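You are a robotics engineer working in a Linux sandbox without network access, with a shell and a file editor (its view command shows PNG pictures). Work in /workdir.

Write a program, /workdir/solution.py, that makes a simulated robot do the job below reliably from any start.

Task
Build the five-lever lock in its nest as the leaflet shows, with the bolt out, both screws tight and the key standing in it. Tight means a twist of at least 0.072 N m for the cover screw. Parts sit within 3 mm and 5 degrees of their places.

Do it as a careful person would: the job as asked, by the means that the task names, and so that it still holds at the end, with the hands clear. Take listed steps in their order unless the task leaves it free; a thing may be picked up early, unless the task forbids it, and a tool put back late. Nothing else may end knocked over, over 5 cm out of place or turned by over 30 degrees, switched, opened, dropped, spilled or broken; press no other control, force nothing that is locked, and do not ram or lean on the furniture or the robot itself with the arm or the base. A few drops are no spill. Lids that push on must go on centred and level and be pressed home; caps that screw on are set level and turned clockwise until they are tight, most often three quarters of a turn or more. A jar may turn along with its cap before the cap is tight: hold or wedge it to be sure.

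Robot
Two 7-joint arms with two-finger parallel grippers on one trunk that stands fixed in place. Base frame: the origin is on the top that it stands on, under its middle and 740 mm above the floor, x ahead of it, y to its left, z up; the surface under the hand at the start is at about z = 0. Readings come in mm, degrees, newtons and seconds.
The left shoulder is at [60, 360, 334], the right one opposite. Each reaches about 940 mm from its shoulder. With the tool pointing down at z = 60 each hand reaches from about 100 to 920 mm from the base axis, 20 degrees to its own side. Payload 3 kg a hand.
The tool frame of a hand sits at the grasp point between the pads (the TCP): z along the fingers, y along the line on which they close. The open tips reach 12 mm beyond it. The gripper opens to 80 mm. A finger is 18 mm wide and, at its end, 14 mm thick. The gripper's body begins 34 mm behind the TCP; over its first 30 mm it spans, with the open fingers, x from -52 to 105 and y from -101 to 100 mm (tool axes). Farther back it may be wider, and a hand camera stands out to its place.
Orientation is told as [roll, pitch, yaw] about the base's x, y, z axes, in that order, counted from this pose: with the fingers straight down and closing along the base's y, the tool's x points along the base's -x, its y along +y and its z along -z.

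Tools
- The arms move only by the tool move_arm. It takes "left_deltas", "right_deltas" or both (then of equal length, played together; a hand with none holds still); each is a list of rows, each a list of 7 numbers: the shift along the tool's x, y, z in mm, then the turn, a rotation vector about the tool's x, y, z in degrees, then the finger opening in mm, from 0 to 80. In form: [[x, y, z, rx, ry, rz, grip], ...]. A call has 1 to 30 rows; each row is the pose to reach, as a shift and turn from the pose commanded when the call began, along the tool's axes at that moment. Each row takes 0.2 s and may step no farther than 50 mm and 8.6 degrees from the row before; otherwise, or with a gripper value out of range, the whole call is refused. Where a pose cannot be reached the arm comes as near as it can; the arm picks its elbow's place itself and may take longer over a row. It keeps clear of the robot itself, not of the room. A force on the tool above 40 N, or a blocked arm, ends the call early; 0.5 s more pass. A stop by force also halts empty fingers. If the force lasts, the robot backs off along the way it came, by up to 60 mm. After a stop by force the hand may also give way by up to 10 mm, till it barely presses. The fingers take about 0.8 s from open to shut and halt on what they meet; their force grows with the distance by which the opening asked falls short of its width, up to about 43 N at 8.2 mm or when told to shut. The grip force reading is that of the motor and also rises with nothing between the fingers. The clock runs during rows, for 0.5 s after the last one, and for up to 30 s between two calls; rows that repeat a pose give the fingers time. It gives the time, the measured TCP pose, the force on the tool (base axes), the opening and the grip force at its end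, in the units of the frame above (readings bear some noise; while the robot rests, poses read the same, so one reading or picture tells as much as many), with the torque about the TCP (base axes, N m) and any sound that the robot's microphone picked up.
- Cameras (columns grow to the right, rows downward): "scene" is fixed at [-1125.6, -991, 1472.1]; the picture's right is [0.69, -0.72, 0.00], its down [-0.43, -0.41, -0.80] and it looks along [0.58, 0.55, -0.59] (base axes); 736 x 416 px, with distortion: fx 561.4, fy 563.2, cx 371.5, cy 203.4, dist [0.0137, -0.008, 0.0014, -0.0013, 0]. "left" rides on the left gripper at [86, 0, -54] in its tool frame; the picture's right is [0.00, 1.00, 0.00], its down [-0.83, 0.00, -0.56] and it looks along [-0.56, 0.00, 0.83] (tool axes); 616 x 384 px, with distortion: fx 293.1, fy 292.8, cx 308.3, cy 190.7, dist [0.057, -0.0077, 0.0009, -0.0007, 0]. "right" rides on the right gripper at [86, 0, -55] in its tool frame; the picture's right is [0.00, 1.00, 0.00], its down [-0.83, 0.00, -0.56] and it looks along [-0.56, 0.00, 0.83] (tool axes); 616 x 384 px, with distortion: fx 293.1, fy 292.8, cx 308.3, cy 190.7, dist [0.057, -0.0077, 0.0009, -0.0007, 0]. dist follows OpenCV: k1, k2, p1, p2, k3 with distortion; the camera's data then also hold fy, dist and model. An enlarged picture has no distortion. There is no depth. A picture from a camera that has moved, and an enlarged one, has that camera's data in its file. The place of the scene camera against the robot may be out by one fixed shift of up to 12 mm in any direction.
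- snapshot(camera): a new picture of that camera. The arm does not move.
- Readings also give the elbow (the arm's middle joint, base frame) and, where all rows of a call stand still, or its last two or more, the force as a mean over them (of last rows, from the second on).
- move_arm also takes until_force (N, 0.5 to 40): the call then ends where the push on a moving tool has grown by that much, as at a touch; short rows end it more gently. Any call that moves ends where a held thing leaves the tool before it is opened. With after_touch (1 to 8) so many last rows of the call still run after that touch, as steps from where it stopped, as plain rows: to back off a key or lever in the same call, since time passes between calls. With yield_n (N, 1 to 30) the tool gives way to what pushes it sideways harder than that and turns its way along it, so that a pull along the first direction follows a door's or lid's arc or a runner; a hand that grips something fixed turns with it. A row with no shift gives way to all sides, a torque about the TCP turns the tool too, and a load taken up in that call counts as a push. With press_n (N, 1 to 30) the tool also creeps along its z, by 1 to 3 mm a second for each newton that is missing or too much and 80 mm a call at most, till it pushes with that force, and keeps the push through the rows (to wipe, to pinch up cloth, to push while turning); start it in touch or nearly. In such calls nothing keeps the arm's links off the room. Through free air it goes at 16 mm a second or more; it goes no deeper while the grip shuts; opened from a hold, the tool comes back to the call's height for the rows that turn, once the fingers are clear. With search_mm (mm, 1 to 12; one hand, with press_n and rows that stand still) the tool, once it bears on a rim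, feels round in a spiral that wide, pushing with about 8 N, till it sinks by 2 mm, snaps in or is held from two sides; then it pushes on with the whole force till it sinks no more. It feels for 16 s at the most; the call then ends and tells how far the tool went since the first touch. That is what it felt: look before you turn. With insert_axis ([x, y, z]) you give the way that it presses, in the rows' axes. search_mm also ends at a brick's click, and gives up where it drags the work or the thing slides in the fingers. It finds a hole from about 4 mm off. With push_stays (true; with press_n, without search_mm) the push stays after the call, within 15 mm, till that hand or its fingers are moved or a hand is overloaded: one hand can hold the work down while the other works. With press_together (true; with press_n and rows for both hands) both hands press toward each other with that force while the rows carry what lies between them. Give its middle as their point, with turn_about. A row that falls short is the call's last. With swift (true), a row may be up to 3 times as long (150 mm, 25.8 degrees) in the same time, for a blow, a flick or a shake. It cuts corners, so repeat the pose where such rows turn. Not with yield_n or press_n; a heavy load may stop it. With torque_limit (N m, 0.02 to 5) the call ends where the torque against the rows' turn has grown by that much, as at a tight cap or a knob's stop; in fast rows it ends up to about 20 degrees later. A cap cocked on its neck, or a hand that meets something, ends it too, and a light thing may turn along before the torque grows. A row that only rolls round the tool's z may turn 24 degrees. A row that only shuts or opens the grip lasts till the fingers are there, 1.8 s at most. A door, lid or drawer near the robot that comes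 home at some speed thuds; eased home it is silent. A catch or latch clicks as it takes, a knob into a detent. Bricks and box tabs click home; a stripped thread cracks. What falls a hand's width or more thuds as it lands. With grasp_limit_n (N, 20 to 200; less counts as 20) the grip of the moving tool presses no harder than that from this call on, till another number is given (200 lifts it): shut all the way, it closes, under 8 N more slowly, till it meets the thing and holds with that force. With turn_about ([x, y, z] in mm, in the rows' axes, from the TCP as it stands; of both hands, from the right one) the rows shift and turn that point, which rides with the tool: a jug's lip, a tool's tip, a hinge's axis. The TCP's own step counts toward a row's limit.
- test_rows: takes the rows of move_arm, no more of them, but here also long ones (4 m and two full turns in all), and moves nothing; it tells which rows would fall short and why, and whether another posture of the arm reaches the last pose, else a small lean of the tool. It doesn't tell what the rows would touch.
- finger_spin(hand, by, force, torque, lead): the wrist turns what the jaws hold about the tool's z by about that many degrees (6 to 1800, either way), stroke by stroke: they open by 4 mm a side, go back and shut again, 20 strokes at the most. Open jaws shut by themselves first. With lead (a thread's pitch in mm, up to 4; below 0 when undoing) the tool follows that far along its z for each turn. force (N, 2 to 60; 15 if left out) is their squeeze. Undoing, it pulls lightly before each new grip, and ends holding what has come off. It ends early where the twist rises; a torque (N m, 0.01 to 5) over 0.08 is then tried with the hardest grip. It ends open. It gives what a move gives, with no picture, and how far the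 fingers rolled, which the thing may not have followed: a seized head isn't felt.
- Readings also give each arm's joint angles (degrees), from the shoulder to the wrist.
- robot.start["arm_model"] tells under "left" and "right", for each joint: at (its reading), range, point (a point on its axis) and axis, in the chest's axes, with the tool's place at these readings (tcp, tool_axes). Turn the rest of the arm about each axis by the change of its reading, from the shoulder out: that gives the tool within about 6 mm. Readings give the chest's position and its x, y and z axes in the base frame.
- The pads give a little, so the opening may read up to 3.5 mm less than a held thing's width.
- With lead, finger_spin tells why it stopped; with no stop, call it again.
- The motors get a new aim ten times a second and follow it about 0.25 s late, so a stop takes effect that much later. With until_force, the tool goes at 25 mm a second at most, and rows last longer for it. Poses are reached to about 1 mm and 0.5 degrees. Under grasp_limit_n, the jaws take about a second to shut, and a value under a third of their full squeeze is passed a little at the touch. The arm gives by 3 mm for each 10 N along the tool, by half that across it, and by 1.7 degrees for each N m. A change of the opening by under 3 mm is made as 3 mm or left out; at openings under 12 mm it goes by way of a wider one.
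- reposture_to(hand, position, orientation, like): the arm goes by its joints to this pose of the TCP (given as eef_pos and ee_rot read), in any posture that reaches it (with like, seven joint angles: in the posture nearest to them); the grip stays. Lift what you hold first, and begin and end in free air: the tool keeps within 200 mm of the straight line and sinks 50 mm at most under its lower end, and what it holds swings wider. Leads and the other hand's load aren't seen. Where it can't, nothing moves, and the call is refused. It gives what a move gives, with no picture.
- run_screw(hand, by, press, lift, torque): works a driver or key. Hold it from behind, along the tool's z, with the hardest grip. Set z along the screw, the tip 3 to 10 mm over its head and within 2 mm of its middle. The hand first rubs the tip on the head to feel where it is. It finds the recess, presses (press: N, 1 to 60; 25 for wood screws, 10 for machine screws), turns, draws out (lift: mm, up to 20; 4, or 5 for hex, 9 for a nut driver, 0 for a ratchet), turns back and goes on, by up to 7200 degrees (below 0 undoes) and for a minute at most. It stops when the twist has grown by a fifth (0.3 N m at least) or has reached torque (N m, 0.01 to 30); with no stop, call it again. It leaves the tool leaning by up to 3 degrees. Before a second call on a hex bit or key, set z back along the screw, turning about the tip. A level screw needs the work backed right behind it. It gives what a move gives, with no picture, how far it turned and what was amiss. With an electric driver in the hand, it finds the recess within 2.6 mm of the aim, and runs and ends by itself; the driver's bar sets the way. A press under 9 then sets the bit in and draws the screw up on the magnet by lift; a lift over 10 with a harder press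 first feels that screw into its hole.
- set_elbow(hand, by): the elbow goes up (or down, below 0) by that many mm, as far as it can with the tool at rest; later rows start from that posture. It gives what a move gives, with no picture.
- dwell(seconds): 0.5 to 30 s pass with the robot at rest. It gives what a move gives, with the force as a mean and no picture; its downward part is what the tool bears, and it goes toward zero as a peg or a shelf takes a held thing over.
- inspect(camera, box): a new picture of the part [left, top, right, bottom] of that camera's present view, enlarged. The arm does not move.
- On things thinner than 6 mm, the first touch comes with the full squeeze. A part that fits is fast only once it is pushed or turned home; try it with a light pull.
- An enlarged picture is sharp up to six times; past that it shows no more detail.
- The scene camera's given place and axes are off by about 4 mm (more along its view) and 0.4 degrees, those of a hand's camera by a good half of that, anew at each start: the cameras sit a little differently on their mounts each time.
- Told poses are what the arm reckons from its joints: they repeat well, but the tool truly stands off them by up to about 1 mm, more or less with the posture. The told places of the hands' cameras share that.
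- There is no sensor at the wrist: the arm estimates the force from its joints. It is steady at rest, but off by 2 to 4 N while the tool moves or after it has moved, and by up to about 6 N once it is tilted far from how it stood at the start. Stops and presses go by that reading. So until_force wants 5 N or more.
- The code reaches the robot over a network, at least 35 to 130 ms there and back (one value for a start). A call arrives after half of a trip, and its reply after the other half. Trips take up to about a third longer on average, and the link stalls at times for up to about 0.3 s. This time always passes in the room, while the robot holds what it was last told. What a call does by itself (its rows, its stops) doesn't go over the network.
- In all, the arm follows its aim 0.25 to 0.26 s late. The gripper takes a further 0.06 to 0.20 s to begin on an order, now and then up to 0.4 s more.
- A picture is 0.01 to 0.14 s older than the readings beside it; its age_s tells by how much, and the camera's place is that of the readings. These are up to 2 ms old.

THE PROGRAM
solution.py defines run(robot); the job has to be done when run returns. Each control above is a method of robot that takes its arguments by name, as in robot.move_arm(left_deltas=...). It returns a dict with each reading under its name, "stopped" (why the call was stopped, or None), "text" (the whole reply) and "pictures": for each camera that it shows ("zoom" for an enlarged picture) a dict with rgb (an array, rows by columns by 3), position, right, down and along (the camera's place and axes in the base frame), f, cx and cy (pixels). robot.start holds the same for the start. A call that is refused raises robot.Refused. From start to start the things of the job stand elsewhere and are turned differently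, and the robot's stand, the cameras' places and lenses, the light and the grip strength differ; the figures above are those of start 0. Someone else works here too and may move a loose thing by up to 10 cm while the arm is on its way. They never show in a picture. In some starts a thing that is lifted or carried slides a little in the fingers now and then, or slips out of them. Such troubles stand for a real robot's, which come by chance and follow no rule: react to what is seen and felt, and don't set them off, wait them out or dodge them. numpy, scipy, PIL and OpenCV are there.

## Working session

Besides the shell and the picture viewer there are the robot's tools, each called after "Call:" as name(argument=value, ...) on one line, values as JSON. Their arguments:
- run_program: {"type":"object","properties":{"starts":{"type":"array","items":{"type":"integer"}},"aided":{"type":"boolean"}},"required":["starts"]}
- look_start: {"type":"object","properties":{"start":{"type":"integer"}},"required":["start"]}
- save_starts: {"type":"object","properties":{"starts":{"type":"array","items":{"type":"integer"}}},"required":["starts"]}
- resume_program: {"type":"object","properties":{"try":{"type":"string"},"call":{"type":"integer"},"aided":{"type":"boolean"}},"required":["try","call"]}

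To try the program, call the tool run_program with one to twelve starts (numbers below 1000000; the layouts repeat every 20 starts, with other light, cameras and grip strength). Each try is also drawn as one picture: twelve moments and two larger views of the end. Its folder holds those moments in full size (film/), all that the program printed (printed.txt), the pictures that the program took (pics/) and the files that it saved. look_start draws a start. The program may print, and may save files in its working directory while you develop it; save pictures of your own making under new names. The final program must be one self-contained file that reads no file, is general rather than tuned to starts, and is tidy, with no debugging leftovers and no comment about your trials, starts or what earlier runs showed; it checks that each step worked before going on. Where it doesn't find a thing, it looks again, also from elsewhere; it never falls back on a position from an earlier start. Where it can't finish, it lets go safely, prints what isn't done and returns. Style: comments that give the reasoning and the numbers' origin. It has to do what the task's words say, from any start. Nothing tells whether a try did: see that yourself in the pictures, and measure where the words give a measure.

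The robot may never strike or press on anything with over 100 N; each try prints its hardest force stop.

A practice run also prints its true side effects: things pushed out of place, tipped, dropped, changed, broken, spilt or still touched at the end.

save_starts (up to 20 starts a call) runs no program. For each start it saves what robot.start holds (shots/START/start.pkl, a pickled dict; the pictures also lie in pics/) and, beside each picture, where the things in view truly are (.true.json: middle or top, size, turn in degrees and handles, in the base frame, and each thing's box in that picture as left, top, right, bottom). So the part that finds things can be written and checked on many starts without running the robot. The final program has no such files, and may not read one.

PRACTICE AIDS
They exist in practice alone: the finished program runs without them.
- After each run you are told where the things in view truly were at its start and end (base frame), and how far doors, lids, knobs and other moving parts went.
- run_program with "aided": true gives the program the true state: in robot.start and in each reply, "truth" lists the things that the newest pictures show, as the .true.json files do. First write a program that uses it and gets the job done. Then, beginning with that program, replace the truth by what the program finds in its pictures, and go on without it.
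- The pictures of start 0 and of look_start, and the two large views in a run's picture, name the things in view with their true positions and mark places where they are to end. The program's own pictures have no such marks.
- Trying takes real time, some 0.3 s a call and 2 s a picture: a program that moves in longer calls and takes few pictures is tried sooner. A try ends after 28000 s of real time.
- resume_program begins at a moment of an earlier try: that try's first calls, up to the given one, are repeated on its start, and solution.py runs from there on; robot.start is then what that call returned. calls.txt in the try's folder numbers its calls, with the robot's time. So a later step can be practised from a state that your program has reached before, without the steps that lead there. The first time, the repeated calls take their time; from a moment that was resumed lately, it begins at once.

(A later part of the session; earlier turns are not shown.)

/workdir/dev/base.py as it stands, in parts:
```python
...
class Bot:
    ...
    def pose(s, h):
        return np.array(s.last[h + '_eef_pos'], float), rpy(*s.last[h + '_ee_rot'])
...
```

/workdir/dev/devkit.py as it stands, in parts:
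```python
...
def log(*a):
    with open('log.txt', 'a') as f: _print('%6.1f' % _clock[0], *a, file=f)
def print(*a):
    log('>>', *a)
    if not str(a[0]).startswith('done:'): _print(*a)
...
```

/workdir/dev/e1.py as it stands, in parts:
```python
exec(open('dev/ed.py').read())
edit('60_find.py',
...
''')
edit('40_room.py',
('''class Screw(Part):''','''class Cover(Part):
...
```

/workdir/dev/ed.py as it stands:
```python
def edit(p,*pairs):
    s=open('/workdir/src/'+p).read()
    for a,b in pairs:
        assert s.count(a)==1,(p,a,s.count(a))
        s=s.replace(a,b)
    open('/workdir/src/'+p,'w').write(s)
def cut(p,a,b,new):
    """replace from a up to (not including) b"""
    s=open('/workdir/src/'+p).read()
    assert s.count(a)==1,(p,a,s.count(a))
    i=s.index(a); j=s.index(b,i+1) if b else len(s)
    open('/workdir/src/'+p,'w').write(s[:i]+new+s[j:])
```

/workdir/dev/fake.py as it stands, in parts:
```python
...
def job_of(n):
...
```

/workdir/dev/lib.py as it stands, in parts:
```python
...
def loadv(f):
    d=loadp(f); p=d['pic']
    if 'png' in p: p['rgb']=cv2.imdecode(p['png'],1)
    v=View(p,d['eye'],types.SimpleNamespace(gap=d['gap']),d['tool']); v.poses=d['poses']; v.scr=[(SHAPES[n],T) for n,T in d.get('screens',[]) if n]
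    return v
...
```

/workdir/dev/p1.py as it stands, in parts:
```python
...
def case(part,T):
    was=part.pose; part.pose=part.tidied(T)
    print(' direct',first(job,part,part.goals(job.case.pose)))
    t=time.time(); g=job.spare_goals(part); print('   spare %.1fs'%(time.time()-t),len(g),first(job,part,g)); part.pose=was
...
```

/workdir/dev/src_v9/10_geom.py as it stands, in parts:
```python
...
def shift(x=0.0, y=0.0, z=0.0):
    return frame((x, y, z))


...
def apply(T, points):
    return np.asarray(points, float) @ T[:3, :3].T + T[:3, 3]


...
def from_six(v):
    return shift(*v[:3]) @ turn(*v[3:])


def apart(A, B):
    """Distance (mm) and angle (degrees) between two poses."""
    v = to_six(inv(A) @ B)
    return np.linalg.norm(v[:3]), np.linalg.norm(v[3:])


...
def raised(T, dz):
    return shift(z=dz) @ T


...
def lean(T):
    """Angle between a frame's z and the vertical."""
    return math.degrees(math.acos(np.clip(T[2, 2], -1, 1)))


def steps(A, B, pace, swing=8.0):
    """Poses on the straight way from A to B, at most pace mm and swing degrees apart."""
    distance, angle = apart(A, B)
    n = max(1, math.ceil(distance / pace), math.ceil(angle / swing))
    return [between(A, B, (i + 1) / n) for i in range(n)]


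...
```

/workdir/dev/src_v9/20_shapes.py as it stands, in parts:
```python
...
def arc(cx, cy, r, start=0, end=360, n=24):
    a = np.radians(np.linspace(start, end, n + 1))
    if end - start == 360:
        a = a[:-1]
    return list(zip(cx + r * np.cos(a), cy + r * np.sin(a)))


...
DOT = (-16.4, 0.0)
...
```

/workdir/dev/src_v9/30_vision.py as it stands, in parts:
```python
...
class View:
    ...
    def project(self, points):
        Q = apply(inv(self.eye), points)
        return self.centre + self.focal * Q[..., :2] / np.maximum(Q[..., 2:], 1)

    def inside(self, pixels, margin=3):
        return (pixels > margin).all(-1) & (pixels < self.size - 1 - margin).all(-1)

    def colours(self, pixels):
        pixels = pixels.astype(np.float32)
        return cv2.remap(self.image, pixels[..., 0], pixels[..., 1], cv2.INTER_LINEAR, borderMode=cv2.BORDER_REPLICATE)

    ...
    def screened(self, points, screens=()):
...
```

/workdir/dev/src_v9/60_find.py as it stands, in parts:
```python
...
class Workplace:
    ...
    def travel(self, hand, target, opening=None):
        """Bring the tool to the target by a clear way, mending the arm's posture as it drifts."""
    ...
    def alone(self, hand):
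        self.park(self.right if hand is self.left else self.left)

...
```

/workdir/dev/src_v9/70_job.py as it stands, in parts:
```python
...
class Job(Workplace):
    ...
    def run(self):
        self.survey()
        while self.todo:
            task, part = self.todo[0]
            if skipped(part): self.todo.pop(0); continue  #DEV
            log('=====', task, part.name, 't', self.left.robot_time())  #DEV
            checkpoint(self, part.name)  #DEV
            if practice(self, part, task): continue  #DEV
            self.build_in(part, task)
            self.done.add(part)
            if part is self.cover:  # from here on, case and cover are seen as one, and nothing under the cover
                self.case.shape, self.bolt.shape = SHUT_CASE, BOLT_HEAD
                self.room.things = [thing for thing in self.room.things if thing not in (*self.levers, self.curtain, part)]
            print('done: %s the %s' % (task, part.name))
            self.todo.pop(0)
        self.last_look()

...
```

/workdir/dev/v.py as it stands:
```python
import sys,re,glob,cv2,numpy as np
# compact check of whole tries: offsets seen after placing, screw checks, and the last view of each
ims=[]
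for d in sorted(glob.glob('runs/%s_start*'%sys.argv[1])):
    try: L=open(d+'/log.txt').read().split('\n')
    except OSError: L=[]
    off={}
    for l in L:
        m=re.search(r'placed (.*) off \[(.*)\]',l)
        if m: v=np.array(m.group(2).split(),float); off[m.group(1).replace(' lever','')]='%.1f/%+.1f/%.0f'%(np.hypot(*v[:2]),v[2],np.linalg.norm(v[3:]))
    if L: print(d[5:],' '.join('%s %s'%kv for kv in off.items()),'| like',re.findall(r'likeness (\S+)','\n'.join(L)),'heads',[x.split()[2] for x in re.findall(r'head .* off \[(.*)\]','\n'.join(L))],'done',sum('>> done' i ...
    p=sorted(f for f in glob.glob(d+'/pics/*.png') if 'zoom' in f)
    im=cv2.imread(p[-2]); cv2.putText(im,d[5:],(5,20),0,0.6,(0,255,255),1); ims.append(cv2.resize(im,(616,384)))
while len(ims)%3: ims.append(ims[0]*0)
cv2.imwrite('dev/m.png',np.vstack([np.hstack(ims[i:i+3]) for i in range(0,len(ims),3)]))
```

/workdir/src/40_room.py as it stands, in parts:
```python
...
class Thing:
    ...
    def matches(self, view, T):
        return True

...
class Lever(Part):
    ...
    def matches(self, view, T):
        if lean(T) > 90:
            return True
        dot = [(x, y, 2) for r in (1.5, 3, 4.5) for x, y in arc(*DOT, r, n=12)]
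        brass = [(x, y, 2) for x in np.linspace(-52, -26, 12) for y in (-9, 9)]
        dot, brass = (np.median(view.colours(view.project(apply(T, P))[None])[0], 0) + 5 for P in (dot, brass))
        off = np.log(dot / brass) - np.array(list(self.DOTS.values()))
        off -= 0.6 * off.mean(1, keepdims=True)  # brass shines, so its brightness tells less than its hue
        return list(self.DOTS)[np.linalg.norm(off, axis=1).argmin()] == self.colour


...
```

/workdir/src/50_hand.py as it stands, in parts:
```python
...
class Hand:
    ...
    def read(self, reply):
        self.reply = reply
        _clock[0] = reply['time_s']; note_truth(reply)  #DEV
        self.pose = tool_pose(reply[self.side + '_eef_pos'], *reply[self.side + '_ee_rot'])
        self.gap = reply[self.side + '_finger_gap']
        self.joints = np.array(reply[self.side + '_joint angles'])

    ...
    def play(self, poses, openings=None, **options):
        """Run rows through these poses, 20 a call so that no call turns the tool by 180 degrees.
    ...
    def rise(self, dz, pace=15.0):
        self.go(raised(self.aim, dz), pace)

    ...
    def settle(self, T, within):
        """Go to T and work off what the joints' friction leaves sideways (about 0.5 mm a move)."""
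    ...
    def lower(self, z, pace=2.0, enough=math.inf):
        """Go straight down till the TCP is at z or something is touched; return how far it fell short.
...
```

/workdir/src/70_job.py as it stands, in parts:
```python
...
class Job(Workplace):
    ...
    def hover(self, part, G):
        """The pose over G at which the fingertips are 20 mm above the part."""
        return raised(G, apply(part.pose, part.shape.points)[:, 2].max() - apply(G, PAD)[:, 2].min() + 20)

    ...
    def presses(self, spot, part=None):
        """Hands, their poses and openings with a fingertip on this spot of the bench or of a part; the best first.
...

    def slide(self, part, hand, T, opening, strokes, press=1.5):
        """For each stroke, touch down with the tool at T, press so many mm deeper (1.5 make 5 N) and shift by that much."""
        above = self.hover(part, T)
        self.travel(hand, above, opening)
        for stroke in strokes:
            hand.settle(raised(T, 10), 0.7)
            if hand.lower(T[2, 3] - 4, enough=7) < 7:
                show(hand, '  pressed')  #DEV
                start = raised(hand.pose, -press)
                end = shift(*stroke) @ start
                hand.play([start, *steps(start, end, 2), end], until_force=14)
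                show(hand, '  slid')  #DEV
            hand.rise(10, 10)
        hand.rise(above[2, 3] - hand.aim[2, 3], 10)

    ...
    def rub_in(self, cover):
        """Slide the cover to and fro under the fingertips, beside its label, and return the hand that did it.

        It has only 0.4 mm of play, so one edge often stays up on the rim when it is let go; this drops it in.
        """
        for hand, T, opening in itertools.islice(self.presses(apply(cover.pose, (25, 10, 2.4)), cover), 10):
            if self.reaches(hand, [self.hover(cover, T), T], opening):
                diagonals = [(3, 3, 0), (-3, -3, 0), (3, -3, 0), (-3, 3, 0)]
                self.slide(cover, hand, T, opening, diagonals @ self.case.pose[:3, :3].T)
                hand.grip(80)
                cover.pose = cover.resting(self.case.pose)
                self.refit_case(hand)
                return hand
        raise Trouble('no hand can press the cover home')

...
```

```bash
cd /workdir; cat > dev/d6.py <<'EOF'
ONLY=['cover']
def trial(self):
    cover=self.cover
    for hand in self.hands:
        self.alone(hand)
        hand_,T,opening=next(p for p in self.presses(apply(cover.pose,(25,10,2.4)),cover) if p[0] is hand)
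        self.travel(hand,self.hover(cover,T),opening)
        out=(T[:3,3]-hand.shoulder)*(1,1,0); out/=np.linalg.norm(out)
        for mode in ('n4','n6','light'):
            for k in (1,-1):
                hand.settle(raised(T,10),0.7); hand.lower(T[2,3]-4,enough=7); p0=hand.pose[:3,3].copy()
                start=raised(hand.pose,-0.8 if mode=='light' else 0); end=shift(*(4.2*k*out))@start
                if mode=='light': hand.play([start,*steps(start,end,1),end],until_force=8)
                else: hand.play([start,start,*steps(start,end,1),end],press_n=int(mode[1]))
                log('TRIAL',hand.side,mode,k,'moved',hand.pose[:3,3]-p0,hand.reply[hand.side+'_wrist_force'],[l[:150] for l in hand.reply['text'].split('\n') if not l.startswith(('left_','right_','chest','time_s','head'))])
                hand.aim=hand.pose; hand.rise(10,10)
        hand.rise(60)
Job.last_look=trial
EOF
sed -i "s/if skipped(part): self.todo.pop(0); continue  #DEV/if skipped(part) and task != 'check': self.todo.pop(0); continue  #DEV/" src/70_job.py; dev/mk.sh dev/d6.py
```

```text
(no output)
```

Call:
run_program(starts=[203])

```text
start 203: the program ran to its end; ended at 201 s after 142 calls; force stops 0; side effects: none; picture: runs/065_start203/film.png
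truly, at the start (base frame, mm): deadbolt middle [382.0, -194.0, 9.0], turned -128.0 degrees; red-dot lever middle [310.0, 298.0, 13.0], turned 2.0 degrees; green-dot lever middle [310.0, 468.0, 13.0], turned -3.0 degrees; white-dot lever middle [310.0, 241.0, 13.0], turned 1.0 degrees; blue-dot lever middle [310.0, 413.0, 13.0], turned -1.0 degrees; black-dot lever middle [310.0, 354.0, 13.0], turned 3.0 degrees; keyhole curtain middle [323.0, -31.0, 9.0], turned -118.0 degrees; lock cover middle [172.0, -69.0, 7.0], turned -131.0 degrees; lever key middle [266.0, -273.0, 41.0], turned -90.0 degrees; yellow screwdriver middle [577.0, -5.0, 15.0], turned -90.0 degrees; leaflet middle [536.0, 337.0, 133.0], turned -87.0 degrees; stock carton middle [650.0, -340.0, 45.0], turned -95.0 degrees; lock case middle [303.0, 98.0, 20.0], turned -90.0 degrees
truly, at the end (base frame, mm): deadbolt middle [382.0, -194.0, 9.0], turned -128.0 degrees; red-dot lever middle [310.0, 298.0, 13.0], turned 2.0 degrees; green-dot lever middle [310.0, 468.0, 13.0], turned -3.0 degrees; white-dot lever middle [310.0, 241.0, 13.0], turned 1.0 degrees; blue-dot lever middle [310.0, 413.0, 13.0], turned -1.0 degrees; black-dot lever middle [310.0, 354.0, 13.0], turned 3.0 degrees; keyhole curtain middle [323.0, -31.0, 9.0], turned -118.0 degrees; lock cover middle [303.0, 98.0, 37.0], turned -90.0 degrees; lever key middle [266.0, -273.0, 41.0], turned -90.0 degrees; cover screw middle [292.0, -64.0, 4.0], turned 162.0 degrees; lock case middle [303.0, 98.0, 20.0], turned -90.0 degrees; yellow screwdriver middle [577.0, -5.0, 15.0], turned -90.0 degrees; leaflet middle [536.0, 337.0, 133.0], turned -87.0 degrees; steel stool middle [200.0, 150.0, -415.0], turned 110.0 degrees
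truly, parts that move: white box front wall turns from 90 (shut) to 0 (open) degrees: -0 at the start, -0 to -0 on the way, -0 at the end; white box inner wall turns from 90 (shut) to 0 (open) degrees: -0 at the start, -0 to -0 on the way, -0 at the end; white box left front ear turns from 90 (shut) to 0 (open) degrees: -0 at the start, -0 to -0 on the way, -0 at the end
```

```bash
cd /workdir; grep TRIAL runs/065_start203/log.txt | cut -c1-330
```

```text
 104.3 TRIAL left n4 1 moved [ 2.1 -2.6 -0.1] [-1.4, 3.0, 4.6] ["left joints allow a turn about the tool's z of: [310.0, -120.0]"]
 111.3 TRIAL left n4 -1 moved [-3.2  2.8 -0.2] [2.0, -1.4, 3.4] ["left joints allow a turn about the tool's z of: [310.0, -120.0]"]
 117.5 TRIAL left n6 1 moved [ 3.  -2.5 -0.2] [-1.3, 2.4, 4.6] ["left joints allow a turn about the tool's z of: [310.0, -120.0]"]
 124.4 TRIAL left n6 -1 moved [-1.8  1.5  0.1] [3.0, 0.7, 5.8] ["left joints allow a turn about the tool's z of: [310.0, -120.0]"]
 131.1 TRIAL left light 1 moved [ 2.5 -2.8  0. ] [-0.8, 1.9, 4.0] ["left joints allow a turn about the tool's z of: [310.0, -120.0]"]
 137.8 TRIAL left light -1 moved [-3.2  3.7  0.1] [1.0, 0.6, 2.0] ["left joints allow a turn about the tool's z of: [310.0, -120.0]"]
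 167.2 TRIAL right n4 1 moved [ 2.   2.8 -0.1] [-3.0, -2.6, 3.7] ["right joints allow a turn about the tool's z of: [100.0, -310.0]"]
 173.4 TRIAL right n4 -1 moved [-0.9 -2.4  0.1] [0.2, 4.1, 4.5] ["right joints allow a turn about the tool's z of: [100.0, -310.0]"]
 179.5 TRIAL right n6 1 moved [1.7 3.  0.1] [-3.1, -2.4, 6.4] ["right joints allow a turn about the tool's z of: [100.0, -310.0]"]
 186.5 TRIAL right n6 -1 moved [-1.2 -1.7 -0.1] [1.1, 2.0, 6.7] ["right joints allow a turn about the tool's z of: [100.0, -310.0]"]
 192.5 TRIAL right light 1 moved [1.2 3.2 0. ] [-2.2, -1.6, 4.1] ["right joints allow a turn about the tool's z of: [100.0, -310.0]"]
 198.6 TRIAL right light -1 moved [-1.3 -2.5  0. ] [0.4, 2.1, 3.1] ["right joints allow a turn about the tool's z of: [100.0, -310.0]"]
```

```bash
cd /workdir; cat > /tmp/e.py <<'EOF'
exec(open('dev/ed.py').read())
edit('70_job.py',
('''    def slide(self, part, hand, T, opening, strokes, press=1.5):''', '''    def slide(self, part, hand, T, opening, strokes, press):'''),
('''hand.play([start, *steps(start, end, 2), end], until_force=14)''', '''hand.play([start, *steps(start, end, min(2, np.linalg.norm(stroke) / 5)), end], until_force=12)'''),
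('''diagonals @ self.case.pose[:3, :3].T)''', '''diagonals @ self.case.pose[:3, :3].T, 0.8)'''))
cut('40_room.py', '''        if lean(T) > 90:
            return True
        dot =''', '''        off = np.log(dot / brass)''', '''        """Whether its dot has the right colour, or can't be seen."""
        dot = apply(T, [(x, y, 2) for r in (1.5, 3, 4.5) for x, y in arc(*DOT, r, n=12)])
        brass = apply(T, [(x, y, 2) for x in np.linspace(-52, -26, 12) for y in (-9, 9)])
        dot, brass = (P[view.inside(view.project(P)) & ~view.screened(P)] for P in (dot, brass))
        if lean(T) > 90 or min(len(dot), len(brass)) < 12:
            return True
        dot, brass = (np.median(view.colours(view.project(P)[None])[0], 0) + 5 for P in (dot, brass))
''')
EOF
python3 /tmp/e.py; dev/mk.sh; cat > /tmp/t.py <<'EOF'
exec(open('/workdir/dev/fake.py').read())
job=job_of(0)
for f,n,six in (('026_white_lever',2,[281.48,235.37,13.29,-0.23,-0.96,0.8]),('040_blue_lever',3,[281.68,405.17,13.18,-0.35,-1.03,-1.26]),('042_blue_lever',3,[281.68,405.17,13.18,-0.35,-1.03,-1.26])):
    v=loadv('runs/064_start200/'+f+'.pkl'); print(f,[l.matches(v,from_six(six)) for l in job.levers])
EOF
python3 /tmp/t.py
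```

```text
026_white_lever [True, True, True, True, True]
040_blue_lever [True, True, True, True, True]
042_blue_lever [False, False, False, True, False]
```

```bash
cd /workdir; cat > /tmp/e.py <<'EOF'
exec(open('dev/ed.py').read())
edit('40_room.py', ('''        """Whether its dot has the right colour, or can't be seen."""
''', '''        """Whether its dot has the right colour; with the dot out of sight, whether it lies where this lever was."""
        if lean(T) > 90:
            return True
'''), ('''        if lean(T) > 90 or min(len(dot), len(brass)) < 12:
            return True
''', '''        if min(len(dot), len(brass)) < 12:
            return self.pose is not None and apart(self.pose, T)[0] < 8
'''))
EOF
python3 /tmp/e.py; dev/mk.sh; python3 /tmp/t.py
```

```text
026_white_lever [False, np.False_, np.True_, np.False_, np.False_]
040_blue_lever [False, np.False_, np.False_, np.True_, np.False_]
042_blue_lever [False, False, False, True, False]
```

Call:
run_program(starts=[208,209,210,211,212,214,215,218])

```text
start 208: the program ran to its end; ended at 758 s after 513 calls; force stops 0; side effects: none; picture: runs/066_start208/film.png
truly, at the start (base frame, mm): deadbolt middle [146.0, 143.0, 9.0], turned -97.0 degrees; red-dot lever middle [310.0, 298.0, 13.0], turned 2.0 degrees; green-dot lever middle [310.0, 468.0, 13.0], turned -3.0 degrees; white-dot lever middle [310.0, 241.0, 13.0], turned 1.0 degrees; blue-dot lever middle [310.0, 413.0, 13.0], turned -1.0 degrees; black-dot lever middle [310.0, 354.0, 13.0], turned 3.0 degrees; keyhole curtain middle [149.0, -210.0, 9.0], turned 133.0 degrees; lock cover middle [363.0, -160.0, 7.0], turned -90.0 degrees; lever key middle [266.0, -273.0, 41.0], turned -90.0 degrees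; leaflet middle [522.0, 310.0, 133.0], turned -75.0 degrees; yellow screwdriver middle [531.0, -87.0, 15.0], turned -78.0 degrees; stock carton middle [650.0, -340.0, 45.0], turned -95.0 degrees; lock case middle [303.0, 98.0, 20.0], turned -90.0 degrees
truly, at the end (base frame, mm): deadbolt middle [315.0, 113.0, 20.0], turned -90.0 degrees; lock cover middle [303.0, 98.0, 37.0], turned -90.0 degrees; lever key middle [284.0, 97.0, 49.0], turned -90.0 degrees; cover screw middle [272.0, 145.0, 28.0], turned 146.0 degrees; cover screw middle [334.0, 51.0, 28.0], turned -65.0 degrees; lock case middle [303.0, 98.0, 20.0], turned -90.0 degrees; leaflet middle [522.0, 310.0, 133.0], turned -75.0 degrees; yellow screwdriver middle [531.0, -87.0, 15.0], turned -78.0 degrees
truly, parts that move: white box left front ear turns from 90 (shut) to 0 (open) degrees: -0 at the start, -0 to -0 on the way, -0 at the end; white box inner wall turns from 90 (shut) to 0 (open) degrees: -0 at the start, -0 to -0 on the way, -0 at the end; white box wall top turns from 90 (shut) to 0 (open) degrees: -0 at the start, -0 to -0 on the way, -0 at the end; white box front wall turns from 90 (shut) to 0 (open) degrees: -0 at the start, -0 to -0 on the way, -0 at the end; white box right front ear turns from 90 (shut) to 0 (open) degrees: -0 at the start, -0 to -0 on the way, -0 at the end
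the screw 2 is not where it was

start 209: the program ran to its end; ended at 789 s after 554 calls; force stops 0; side effects: none; picture: runs/066_start209/film.png
truly, at the start (base frame, mm): deadbolt middle [59.0, -202.0, 9.0], turned -178.0 degrees; red-dot lever middle [310.0, 348.0, 13.0], turned 2.0 degrees; green-dot lever middle [310.0, 517.0, 13.0], turned -3.0 degrees; white-dot lever middle [310.0, 291.0, 13.0], turned 1.0 degrees; blue-dot lever middle [310.0, 463.0, 13.0], turned -1.0 degrees; black-dot lever middle [310.0, 404.0, 13.0], turned 3.0 degrees; keyhole curtain middle [415.0, 72.0, 9.0], turned -64.0 degrees; lock cover middle [130.0, 31.0, 7.0], turned 139.0 degrees; lever key middle [266.0, -223.0, 41.0], turned -90.0 degrees; leaflet middle [581.0, 359.0, 133.0], turned -90.0 degrees; yellow screwdriver middle [515.0, 3.0, 15.0], turned -77.0 degrees; stock carton middle [650.0, -290.0, 45.0], turned -95.0 degrees; lock case middle [303.0, 148.0, 20.0], turned -90.0 degrees
truly, at the end (base frame, mm): deadbolt middle [316.0, 161.0, 20.0], turned -90.0 degrees; lock cover middle [304.0, 147.0, 37.0], turned -90.0 degrees; lever key middle [285.0, 147.0, 49.0], turned -91.0 degrees; cover screw middle [334.0, 101.0, 28.0], turned -38.0 degrees; cover screw middle [272.0, 195.0, 28.0], turned -38.0 degrees; lock case middle [303.0, 148.0, 20.0], turned -90.0 degrees; yellow screwdriver middle [515.0, 3.0, 15.0], turned -77.0 degrees; leaflet middle [581.0, 359.0, 133.0], turned -90.0 degrees
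truly, parts that move: white box front wall turns from 90 (shut) to 0 (open) degrees: -0 at the start, -0 to -0 on the way, -0 at the end; white box left side turns from 90 (shut) to 0 (open) degrees: -0 at the start, -0 to -0 on the way, -0 at the end; white box right side turns from 90 (shut) to 0 (open) degrees: -0 at the start, -0 to -0 on the way, -0 at the end; white box back wall turns from 90 (shut) to 0 (open) degrees: -0 at the start, -0 to -0 on the way, -0 at the end
the cover does not look seated
the screw 2 slipped out of the fingers

start 210: the program ran to its end; ended at 718 s after 520 calls; force stops 0; side effects: none; picture: runs/066_start210/film.png
truly, at the start (base frame, mm): deadbolt middle [75.0, -178.0, 9.0], turned 107.0 degrees; red-dot lever middle [310.0, 198.0, 13.0], turned 2.0 degrees; green-dot lever middle [310.0, 367.0, 13.0], turned -3.0 degrees; white-dot lever middle [314.0, 140.0, 13.0], turned 4.0 degrees; blue-dot lever middle [310.0, 313.0, 13.0], turned -1.0 degrees; black-dot lever middle [316.0, 254.0, 13.0], turned 2.0 degrees; keyhole curtain middle [164.0, 49.0, 9.0], turned -102.0 degrees; lock cover middle [346.0, -204.0, 7.0], turned -86.0 degrees; lever key middle [266.0, -373.0, 41.0], turned -90.0 degrees; cover screw middle [401.0, -328.0, 4.0], turned 162.0 degrees; cover screw middle [160.0, -195.0, 4.0], turned -129.0 degrees; leaflet middle [533.0, 289.0, 133.0], turned -85.0 degrees; stock carton middle [650.0, -440.0, 45.0], turned -95.0 degrees; yellow screwdriver middle [470.0, -127.0, 15.0], turned -114.0 degrees; lock case middle [303.0, -2.0, 20.0], turned -90.0 degrees
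truly, at the end (base frame, mm): deadbolt middle [316.0, 12.0, 20.0], turned -90.0 degrees; lock cover middle [304.0, -2.0, 37.0], turned -90.0 degrees; lever key middle [284.0, -3.0, 49.0], turned -85.0 degrees; lock case middle [303.0, -2.0, 20.0], turned -90.0 degrees; yellow screwdriver middle [470.0, -127.0, 15.0], turned -114.0 degrees; leaflet middle [533.0, 289.0, 133.0], turned -85.0 degrees; white box inner wall middle [353.0, -866.0, 2.0], turned to -0.0 degrees (shut 90.0, open 0.0); white box wall top middle [353.0, -895.0, 2.0], turned to -0.0 degrees (shut 90.0, open 0.0); brass padlock middle [303.0, -718.0, 9.0], turned -82.0 degrees; white box front wall middle [353.0, -925.0, 2.0], turned to -0.0 degrees (shut 90.0, open 0.0); key packet middle [413.0, -725.0, 9.0], turned -96.0 degrees
truly, parts that move: white box inner wall turns from 90 (shut) to 0 (open) degrees: -0 at the start, -0 to -0 on the way, -0 at the end; white box wall top turns from 90 (shut) to 0 (open) degrees: -0 at the start, -0 to -0 on the way, -0 at the end; white box front wall turns from 90 (shut) to 0 (open) degrees: -0 at the start, -0 to -0 on the way, -0 at the end

start 211: the program ran to its end; ended at 729 s after 514 calls; force stops 0; side effects: none; picture: runs/066_start211/film.png
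truly, at the start (base frame, mm): deadbolt middle [173.0, -182.0, 9.0], turned 173.0 degrees; red-dot lever middle [310.0, 248.0, 13.0], turned 2.0 degrees; green-dot lever middle [310.0, 417.0, 13.0], turned -3.0 degrees; white-dot lever middle [310.0, 191.0, 13.0], turned 1.0 degrees; blue-dot lever middle [310.0, 363.0, 13.0], turned -1.0 degrees; black-dot lever middle [310.0, 304.0, 13.0], turned 3.0 degrees; keyhole curtain middle [366.0, -167.0, 9.0], turned -171.0 degrees; lock cover middle [439.0, -315.0, 7.0], turned 174.0 degrees; lever key middle [266.0, -323.0, 41.0], turned -90.0 degrees; leaflet middle [489.0, 193.0, 133.0], turned -83.0 degrees; stock carton middle [650.0, -390.0, 45.0], turned -95.0 degrees; yellow screwdriver middle [456.0, -150.0, 15.0], turned -99.0 degrees; lock case middle [303.0, 48.0, 20.0], turned -90.0 degrees
truly, at the end (base frame, mm): deadbolt middle [316.0, 61.0, 20.0], turned -90.0 degrees; lock cover middle [303.0, 47.0, 37.0], turned -90.0 degrees; lever key middle [285.0, 47.0, 49.0], turned -88.0 degrees; lock case middle [303.0, 48.0, 20.0], turned -90.0 degrees; leaflet middle [489.0, 193.0, 133.0], turned -83.0 degrees; yellow screwdriver middle [456.0, -150.0, 15.0], turned -99.0 degrees; white box inner wall middle [353.0, -816.0, 2.0], turned to -0.0 degrees (shut 90.0, open 0.0); white box wall top middle [353.0, -845.0, 2.0], turned to -0.0 degrees (shut 90.0, open 0.0); white box front wall middle [353.0, -875.0, 2.0], turned to -0.0 degrees (shut 90.0, open 0.0); white box right front ear middle [240.0, -876.0, 2.0], turned to -0.0 degrees (shut 90.0, open 0.0); white box left front ear middle [466.0, -876.0, 2.0], turned to -0.0 degrees (shut 90.0, open 0.0)
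truly, parts that move: white box inner wall turns from 90 (shut) to 0 (open) degrees: -0 at the start, -0 to -0 on the way, -0 at the end; white box wall top turns from 90 (shut) to 0 (open) degrees: -0 at the start, -0 to -0 on the way, -0 at the end; white box front wall turns from 90 (shut) to 0 (open) degrees: -0 at the start, -0 to -0 on the way, -0 at the end; white box right front ear turns from 90 (shut) to 0 (open) degrees: -0 at the start, -0 to -0 on the way, -0 at the end; white box left front ear turns from 90 (shut) to 0 (open) degrees: -0 at the start, -0 to -0 on the way, -0 at the end
the bolt does not look seated

start 212: the program ran to its end; ended at 991 s after 650 calls; force stops 0; side effects: none; picture: runs/066_start212/film.png
truly, at the start (base frame, mm): deadbolt middle [333.0, -145.0, 9.0], turned 158.0 degrees; red-dot lever middle [310.0, 298.0, 13.0], turned 2.0 degrees; green-dot lever middle [310.0, 468.0, 13.0], turned -3.0 degrees; white-dot lever middle [310.0, 241.0, 13.0], turned 1.0 degrees; blue-dot lever middle [310.0, 413.0, 13.0], turned -1.0 degrees; black-dot lever middle [310.0, 354.0, 13.0], turned 3.0 degrees; keyhole curtain middle [82.0, -143.0, 9.0], turned -119.0 degrees; lock cover middle [373.0, -266.0, 7.0], turned -106.0 degrees; lever key middle [266.0, -273.0, 41.0], turned -90.0 degrees; yellow screwdriver middle [481.0, -116.0, 15.0], turned -84.0 degrees; leaflet middle [545.0, 307.0, 133.0], turned -76.0 degrees; stock carton middle [650.0, -340.0, 45.0], turned -95.0 degrees; lock case middle [303.0, 98.0, 20.0], turned -90.0 degrees
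truly, at the end (base frame, mm): deadbolt middle [316.0, 113.0, 20.0], turned -90.0 degrees; lock cover middle [303.0, 97.0, 37.0], turned -90.0 degrees; lever key middle [285.0, 97.0, 49.0], turned -92.0 degrees; cover screw middle [334.0, 51.0, 28.0], turned 112.0 degrees; cover screw middle [272.0, 145.0, 28.0], turned -94.0 degrees; lock case middle [303.0, 98.0, 20.0], turned -90.0 degrees; yellow screwdriver middle [481.0, -116.0, 15.0], turned -84.0 degrees; leaflet middle [545.0, 307.0, 133.0], turned -76.0 degrees; steel stool middle [200.0, 150.0, -415.0], turned 110.0 degrees
truly, parts that move: white box left front ear turns from 90 (shut) to 0 (open) degrees: -0 at the start, -0 to -0 on the way, -0 at the end; white box inner wall turns from 90 (shut) to 0 (open) degrees: -0 at the start, -0 to -0 on the way, -0 at the end; white box wall top turns from 90 (shut) to 0 (open) degrees: -0 at the start, -0 to -0 on the way, -0 at the end; white box front wall turns from 90 (shut) to 0 (open) degrees: -0 at the start, -0 to -0 on the way, -0 at the end; white box left side turns from 90 (shut) to 0 (open) degrees: -0 at the start, -0 to -0 on the way, -0 at the end; white box right front ear turns from 90 (shut) to 0 (open) degrees: -0 at the start, -0 to -0 on the way, -0 at the end
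the key has slid too far in the fingers
the key needs another grasp
the key does not look seated

start 214: the program ran to its end; ended at 946 s after 705 calls; force stops 0; side effects: none; picture: runs/066_start214/film.png
truly, at the start (base frame, mm): deadbolt middle [152.0, -236.0, 9.0], turned 119.0 degrees; red-dot lever middle [310.0, 248.0, 13.0], turned 2.0 degrees; green-dot lever middle [310.0, 418.0, 13.0], turned -3.0 degrees; white-dot lever middle [304.0, 190.0, 13.0], turned -3.0 degrees; blue-dot lever middle [310.0, 363.0, 13.0], turned -1.0 degrees; black-dot lever middle [310.0, 304.0, 13.0], turned 3.0 degrees; keyhole curtain middle [362.0, -412.0, 9.0], turned -5.0 degrees; lock cover middle [386.0, -277.0, 7.0], turned -92.0 degrees; lever key middle [266.0, -323.0, 41.0], turned -90.0 degrees; leaflet middle [597.0, 225.0, 133.0], turned -85.0 degrees; stock carton middle [650.0, -390.0, 45.0], turned -95.0 degrees; yellow screwdriver middle [527.0, -146.0, 15.0], turned -99.0 degrees; lock case middle [303.0, 48.0, 20.0], turned -90.0 degrees
truly, at the end (base frame, mm): deadbolt middle [315.0, 63.0, 20.0], turned -90.0 degrees; lock cover middle [302.0, 49.0, 37.0], turned -90.0 degrees; lever key middle [283.0, 48.0, 49.0], turned -89.0 degrees; lock case middle [303.0, 48.0, 20.0], turned -90.0 degrees; yellow screwdriver middle [527.0, -146.0, 15.0], turned -99.0 degrees; leaflet middle [597.0, 225.0, 133.0], turned -85.0 degrees; white box inner wall middle [353.0, -816.0, 2.0], turned to -0.0 degrees (shut 90.0, open 0.0); white box wall top middle [353.0, -845.0, 2.0], turned to -0.0 degrees (shut 90.0, open 0.0); white box front wall middle [353.0, -875.0, 2.0], turned to -0.0 degrees (shut 90.0, open 0.0);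 white box right front ear middle [240.0, -876.0, 2.0], turned to -0.0 degrees (shut 90.0, open 0.0); white box left front ear middle [466.0, -876.0, 2.0], turned to -0.0 degrees (shut 90.0, open 0.0)
truly, parts that move: white box left side turns from 90 (shut) to 0 (open) degrees: -0 at the start, -0 to -0 on the way, -0 at the end; white box inner wall turns from 90 (shut) to 0 (open) degrees: -0 at the start, -0 to -0 on the way, -0 at the end; white box wall top turns from 90 (shut) to 0 (open) degrees: -0 at the start, -0 to -0 on the way, -0 at the end; white box front wall turns from 90 (shut) to 0 (open) degrees: -0 at the start, -0 to -0 on the way, -0 at the end; white box right front ear turns from 90 (shut) to 0 (open) degrees: -0 at the start, -0 to -0 on the way, -0 at the end; white box left front ear turns from 90 (shut) to 0 (open) degrees: -0 at the start, -0 to -0 on the way, -0 at the end
the white lever slipped out of the fingers
the black lever slipped out of the fingers
the curtain slipped out of the fingers
the screw 2 slipped out of the fingers

start 215: the program ran to its end; ended at 901 s after 619 calls; force stops 0; side effects: none; picture: runs/066_start215/film.png
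truly, at the start (base frame, mm): deadbolt middle [193.0, -95.0, 9.0], turned 15.0 degrees; red-dot lever middle [310.0, 298.0, 13.0], turned 2.0 degrees; green-dot lever middle [310.0, 468.0, 13.0], turned -3.0 degrees; white-dot lever middle [310.0, 241.0, 13.0], turned 1.0 degrees; blue-dot lever middle [310.0, 413.0, 13.0], turned -1.0 degrees; black-dot lever middle [310.0, 354.0, 13.0], turned 3.0 degrees; keyhole curtain middle [399.0, 290.0, 9.0], turned 115.0 degrees; lock cover middle [370.0, -61.0, 7.0], turned -102.0 degrees; lever key middle [266.0, -273.0, 41.0], turned -90.0 degrees; cover screw middle [171.0, -18.0, 4.0], turned -7.0 degrees; cover screw middle [414.0, -26.0, 4.0], turned 72.0 degrees; yellow screwdriver middle [528.0, -34.0, 15.0], turned -88.0 degrees; leaflet middle [598.0, 327.0, 133.0], turned -97.0 degrees; stock carton middle [650.0, -340.0, 45.0], turned -95.0 degrees; lock case middle [303.0, 98.0, 20.0], turned -90.0 degrees
truly, at the end (base frame, mm): deadbolt middle [315.0, 113.0, 20.0], turned -90.0 degrees; keyhole curtain middle [282.0, 97.0, 20.0], turned -89.0 degrees; lock cover middle [304.0, 98.0, 37.0], turned -90.0 degrees; lever key middle [284.0, 97.0, 49.0], turned -90.0 degrees; cover screw middle [272.0, 145.0, 28.0], turned 178.0 degrees; cover screw middle [334.0, 51.0, 28.0], turned -34.0 degrees; lock case middle [303.0, 98.0, 20.0], turned -90.0 degrees; yellow screwdriver middle [528.0, -34.0, 15.0], turned -88.0 degrees; leaflet middle [598.0, 327.0, 133.0], turned -97.0 degrees
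the bolt is not where it was
the cover slipped out of the fingers
the cover slipped out of the fingers
the screw 2 needs another grasp
the screw 2 does not look seated

start 218: the program ran to its end; ended at 718 s after 488 calls; force stops 0; side effects: none; picture: runs/066_start218/film.png
truly, at the start (base frame, mm): deadbolt middle [174.0, -70.0, 9.0], turned 2.0 degrees; red-dot lever middle [310.0, 248.0, 13.0], turned 2.0 degrees; green-dot lever middle [310.0, 417.0, 13.0], turned -3.0 degrees; white-dot lever middle [317.0, 186.0, 13.0], turned 0.0 degrees; blue-dot lever middle [310.0, 363.0, 13.0], turned -1.0 degrees; black-dot lever middle [310.0, 304.0, 13.0], turned 3.0 degrees; keyhole curtain middle [283.0, -67.0, 9.0], turned -18.0 degrees; lock cover middle [262.0, -165.0, 7.0], turned 89.0 degrees; lever key middle [266.0, -323.0, 41.0], turned -90.0 degrees; cover screw middle [233.0, -405.0, 4.0], turned 109.0 degrees; cover screw middle [187.0, 39.0, 4.0], turned 55.0 degrees; leaflet middle [546.0, 275.0, 133.0], turned -76.0 degrees; yellow screwdriver middle [508.0, -106.0, 15.0], turned -82.0 degrees; stock carton middle [650.0, -390.0, 45.0], turned -95.0 degrees; lock case middle [303.0, 48.0, 20.0], turned -90.0 degrees
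truly, at the end (base frame, mm): deadbolt middle [315.0, 63.0, 20.0], turned -90.0 degrees; lock cover middle [303.0, 48.0, 37.0], turned -90.0 degrees; lever key middle [283.0, 48.0, 49.0], turned -91.0 degrees; cover screw middle [272.0, 95.0, 28.0], turned 178.0 degrees; lock case middle [303.0, 48.0, 20.0], turned -90.0 degrees; yellow screwdriver middle [508.0, -106.0, 15.0], turned -82.0 degrees; leaflet middle [546.0, 275.0, 133.0], turned -76.0 degrees; white box inner wall middle [353.0, -816.0, 2.0], turned to -0.0 degrees (shut 90.0, open 0.0); white box wall top middle [353.0, -845.0, 2.0], turned to -0.0 degrees (shut 90.0, open 0.0); white box front wall middle [353.0, -875.0, 2.0], turned to -0.0 degrees (shut 90.0, open 0.0); white box right front ear middle [240.0, -876.0, 2.0], turned to -0.0 degrees (shut 90.0, open 0.0); white box left front ear middle [466.0, -876.0, 2.0], turned to -0.0 degrees (shut 90.0, open 0.0)
truly, parts that move: white box inner wall turns from 90 (shut) to 0 (open) degrees: -0 at the start, -0 to -0 on the way, -0 at the end; white box wall top turns from 90 (shut) to 0 (open) degrees: -0 at the start, -0 to -0 on the way, -0 at the end; white box front wall turns from 90 (shut) to 0 (open) degrees: -0 at the start, -0 to -0 on the way, -0 at the end; white box right front ear turns from 90 (shut) to 0 (open) degrees: -0 at the start, -0 to -0 on the way, -0 at the end; white box left front ear turns from 90 (shut) to 0 (open) degrees: -0 at the start, -0 to -0 on the way, -0 at the end
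```

```bash
cd /workdir; python3 dev/v.py 066 2>&1 | tail -60
```

```text
066_start208 bolt 0.2/-0.1/0 red 0.8/+1.5/2 green 0.6/+0.7/2 white 0.3/-0.1/2 blue 0.7/+0.4/2 black 0.5/-0.2/2 curtain 0.2/+0.0/1 cover 0.6/+0.1/1 screw 1 0.5/+0.0/5 screw 2 0.5/-0.3/1 key 0.4/-0.4/0 | like ['0.83', '0.98', '0.99'] heads ['4.82', '1.02', '1.29', '-0.19', '-0.03', '5.23', '1.96', '0.35', '0.22'] done 14
066_start209 bolt 1.6/-0.1/1 red 1.0/+0.7/2 green 0.8/+0.1/2 white 0.3/+0.3/2 blue 0.5/+0.2/2 black 0.2/-0.5/2 curtain 0.3/-0.2/0 cover 2.4/-0.0/1 screw 1 0.2/-0.1/1 screw 2 0.1/-0.2/1 key 0.2/+1.1/1 | like ['0.98', '0.99'] heads ['4.94', '1.86', '0.13', '0.01', '4.96', '1.67', '0.35', '0.42'] done 14
066_start210 bolt 0.4/+0.0/1 red 1.3/+0.2/2 green 0.4/+0.5/2 white 0.3/+0.5/2 blue 0.5/+0.3/2 black 0.2/-0.0/2 curtain 0.2/+0.0/0 cover 0.7/-0.0/0 screw 1 0.2/-0.2/0 screw 2 0.3/-0.3/0 key 0.4/-0.0/5 | like ['0.98', '0.98'] heads ['4.83', '1.33', '0.1', '0.05', '5.25', '1.79', '0.34', '0.48'] done 14
066_start211 bolt 1.8/-0.7/1 red 0.4/+0.5/2 green 0.6/+0.2/2 white 0.8/+0.7/2 blue 0.7/+0.7/2 black 0.3/+0.2/2 curtain 0.1/-0.1/0 cover 0.3/-0.1/0 screw 1 0.8/-0.1/1 screw 2 0.4/-0.1/3 key 0.8/-0.1/1 | like ['0.81', '0.93', '0.99'] heads ['4.89', '1.15', '1.57', '0.06', '0.01', '4.79', '1.75', '0.09', '0.02'] done 14
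066_start212 bolt 0.8/-0.7/1 red 0.6/-0.2/3 green 0.4/+0.3/1 white 0.8/+0.6/1 blue 0.4/+0.4/2 black 0.7/+0.6/2 curtain 0.1/+0.0/0 cover 0.5/+0.1/0 screw 1 0.6/-0.3/5 screw 2 1.0/+0.1/2 key 2.6/-0.6/1 | like ['0.82', '0.99', '0.99'] heads ['4.89', '1.15', '1.26', '0.12', '0.27', '4.81', '1.53', '0.05', '-0.05'] done 14
066_start214 bolt 0.5/-1.0/0 red 0.9/+0.8/3 green 1.0/+0.5/2 white 0.4/+0.8/3 blue 0.8/+0.6/2 black 0.3/+0.5/2 curtain 0.5/+0.8/1 cover 0.2/+0.1/1 screw 1 0.1/-0.1/1 screw 2 0.6/-0.2/3 key 0.2/-0.2/1 | like ['0.98', '0.96'] heads ['4.86', '2.33', '0.41', '0.53', '5.28', '1.51', '0.42', '0.61'] done 14
066_start215 bolt 0.3/-0.6/0 red 0.1/+0.2/2 green 1.1/+0.2/1 white 0.5/+0.2/1 blue 0.6/+0.3/2 black 0.7/+0.1/2 curtain 0.8/-0.4/1 cover 0.6/-0.5/0 screw 1 1.2/-0.6/1 screw 2 2.6/-0.4/5 key 0.2/-0.4/0 | like ['0.99', '0.99'] heads ['4.87', '1.87', '0.1', '0.03', '5.01', '2.04', '-0.01', '0.19'] done 14
066_start218 bolt 0.8/-0.3/0 red 1.0/+0.7/2 green 0.7/+0.4/2 white 0.4/+0.0/1 blue 0.7/+0.1/2 black 0.6/+0.1/1 curtain 1.1/-0.2/1 cover 0.1/-0.4/0 screw 1 0.1/+0.1/0 screw 2 0.3/-0.4/0 key 0.6/+0.6/2 | like ['0.97', '0.99'] heads ['4.8', '1.54', '-0.08', '-0.13', '4.91', '1.94', '0.06', '0.11'] done 14
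```

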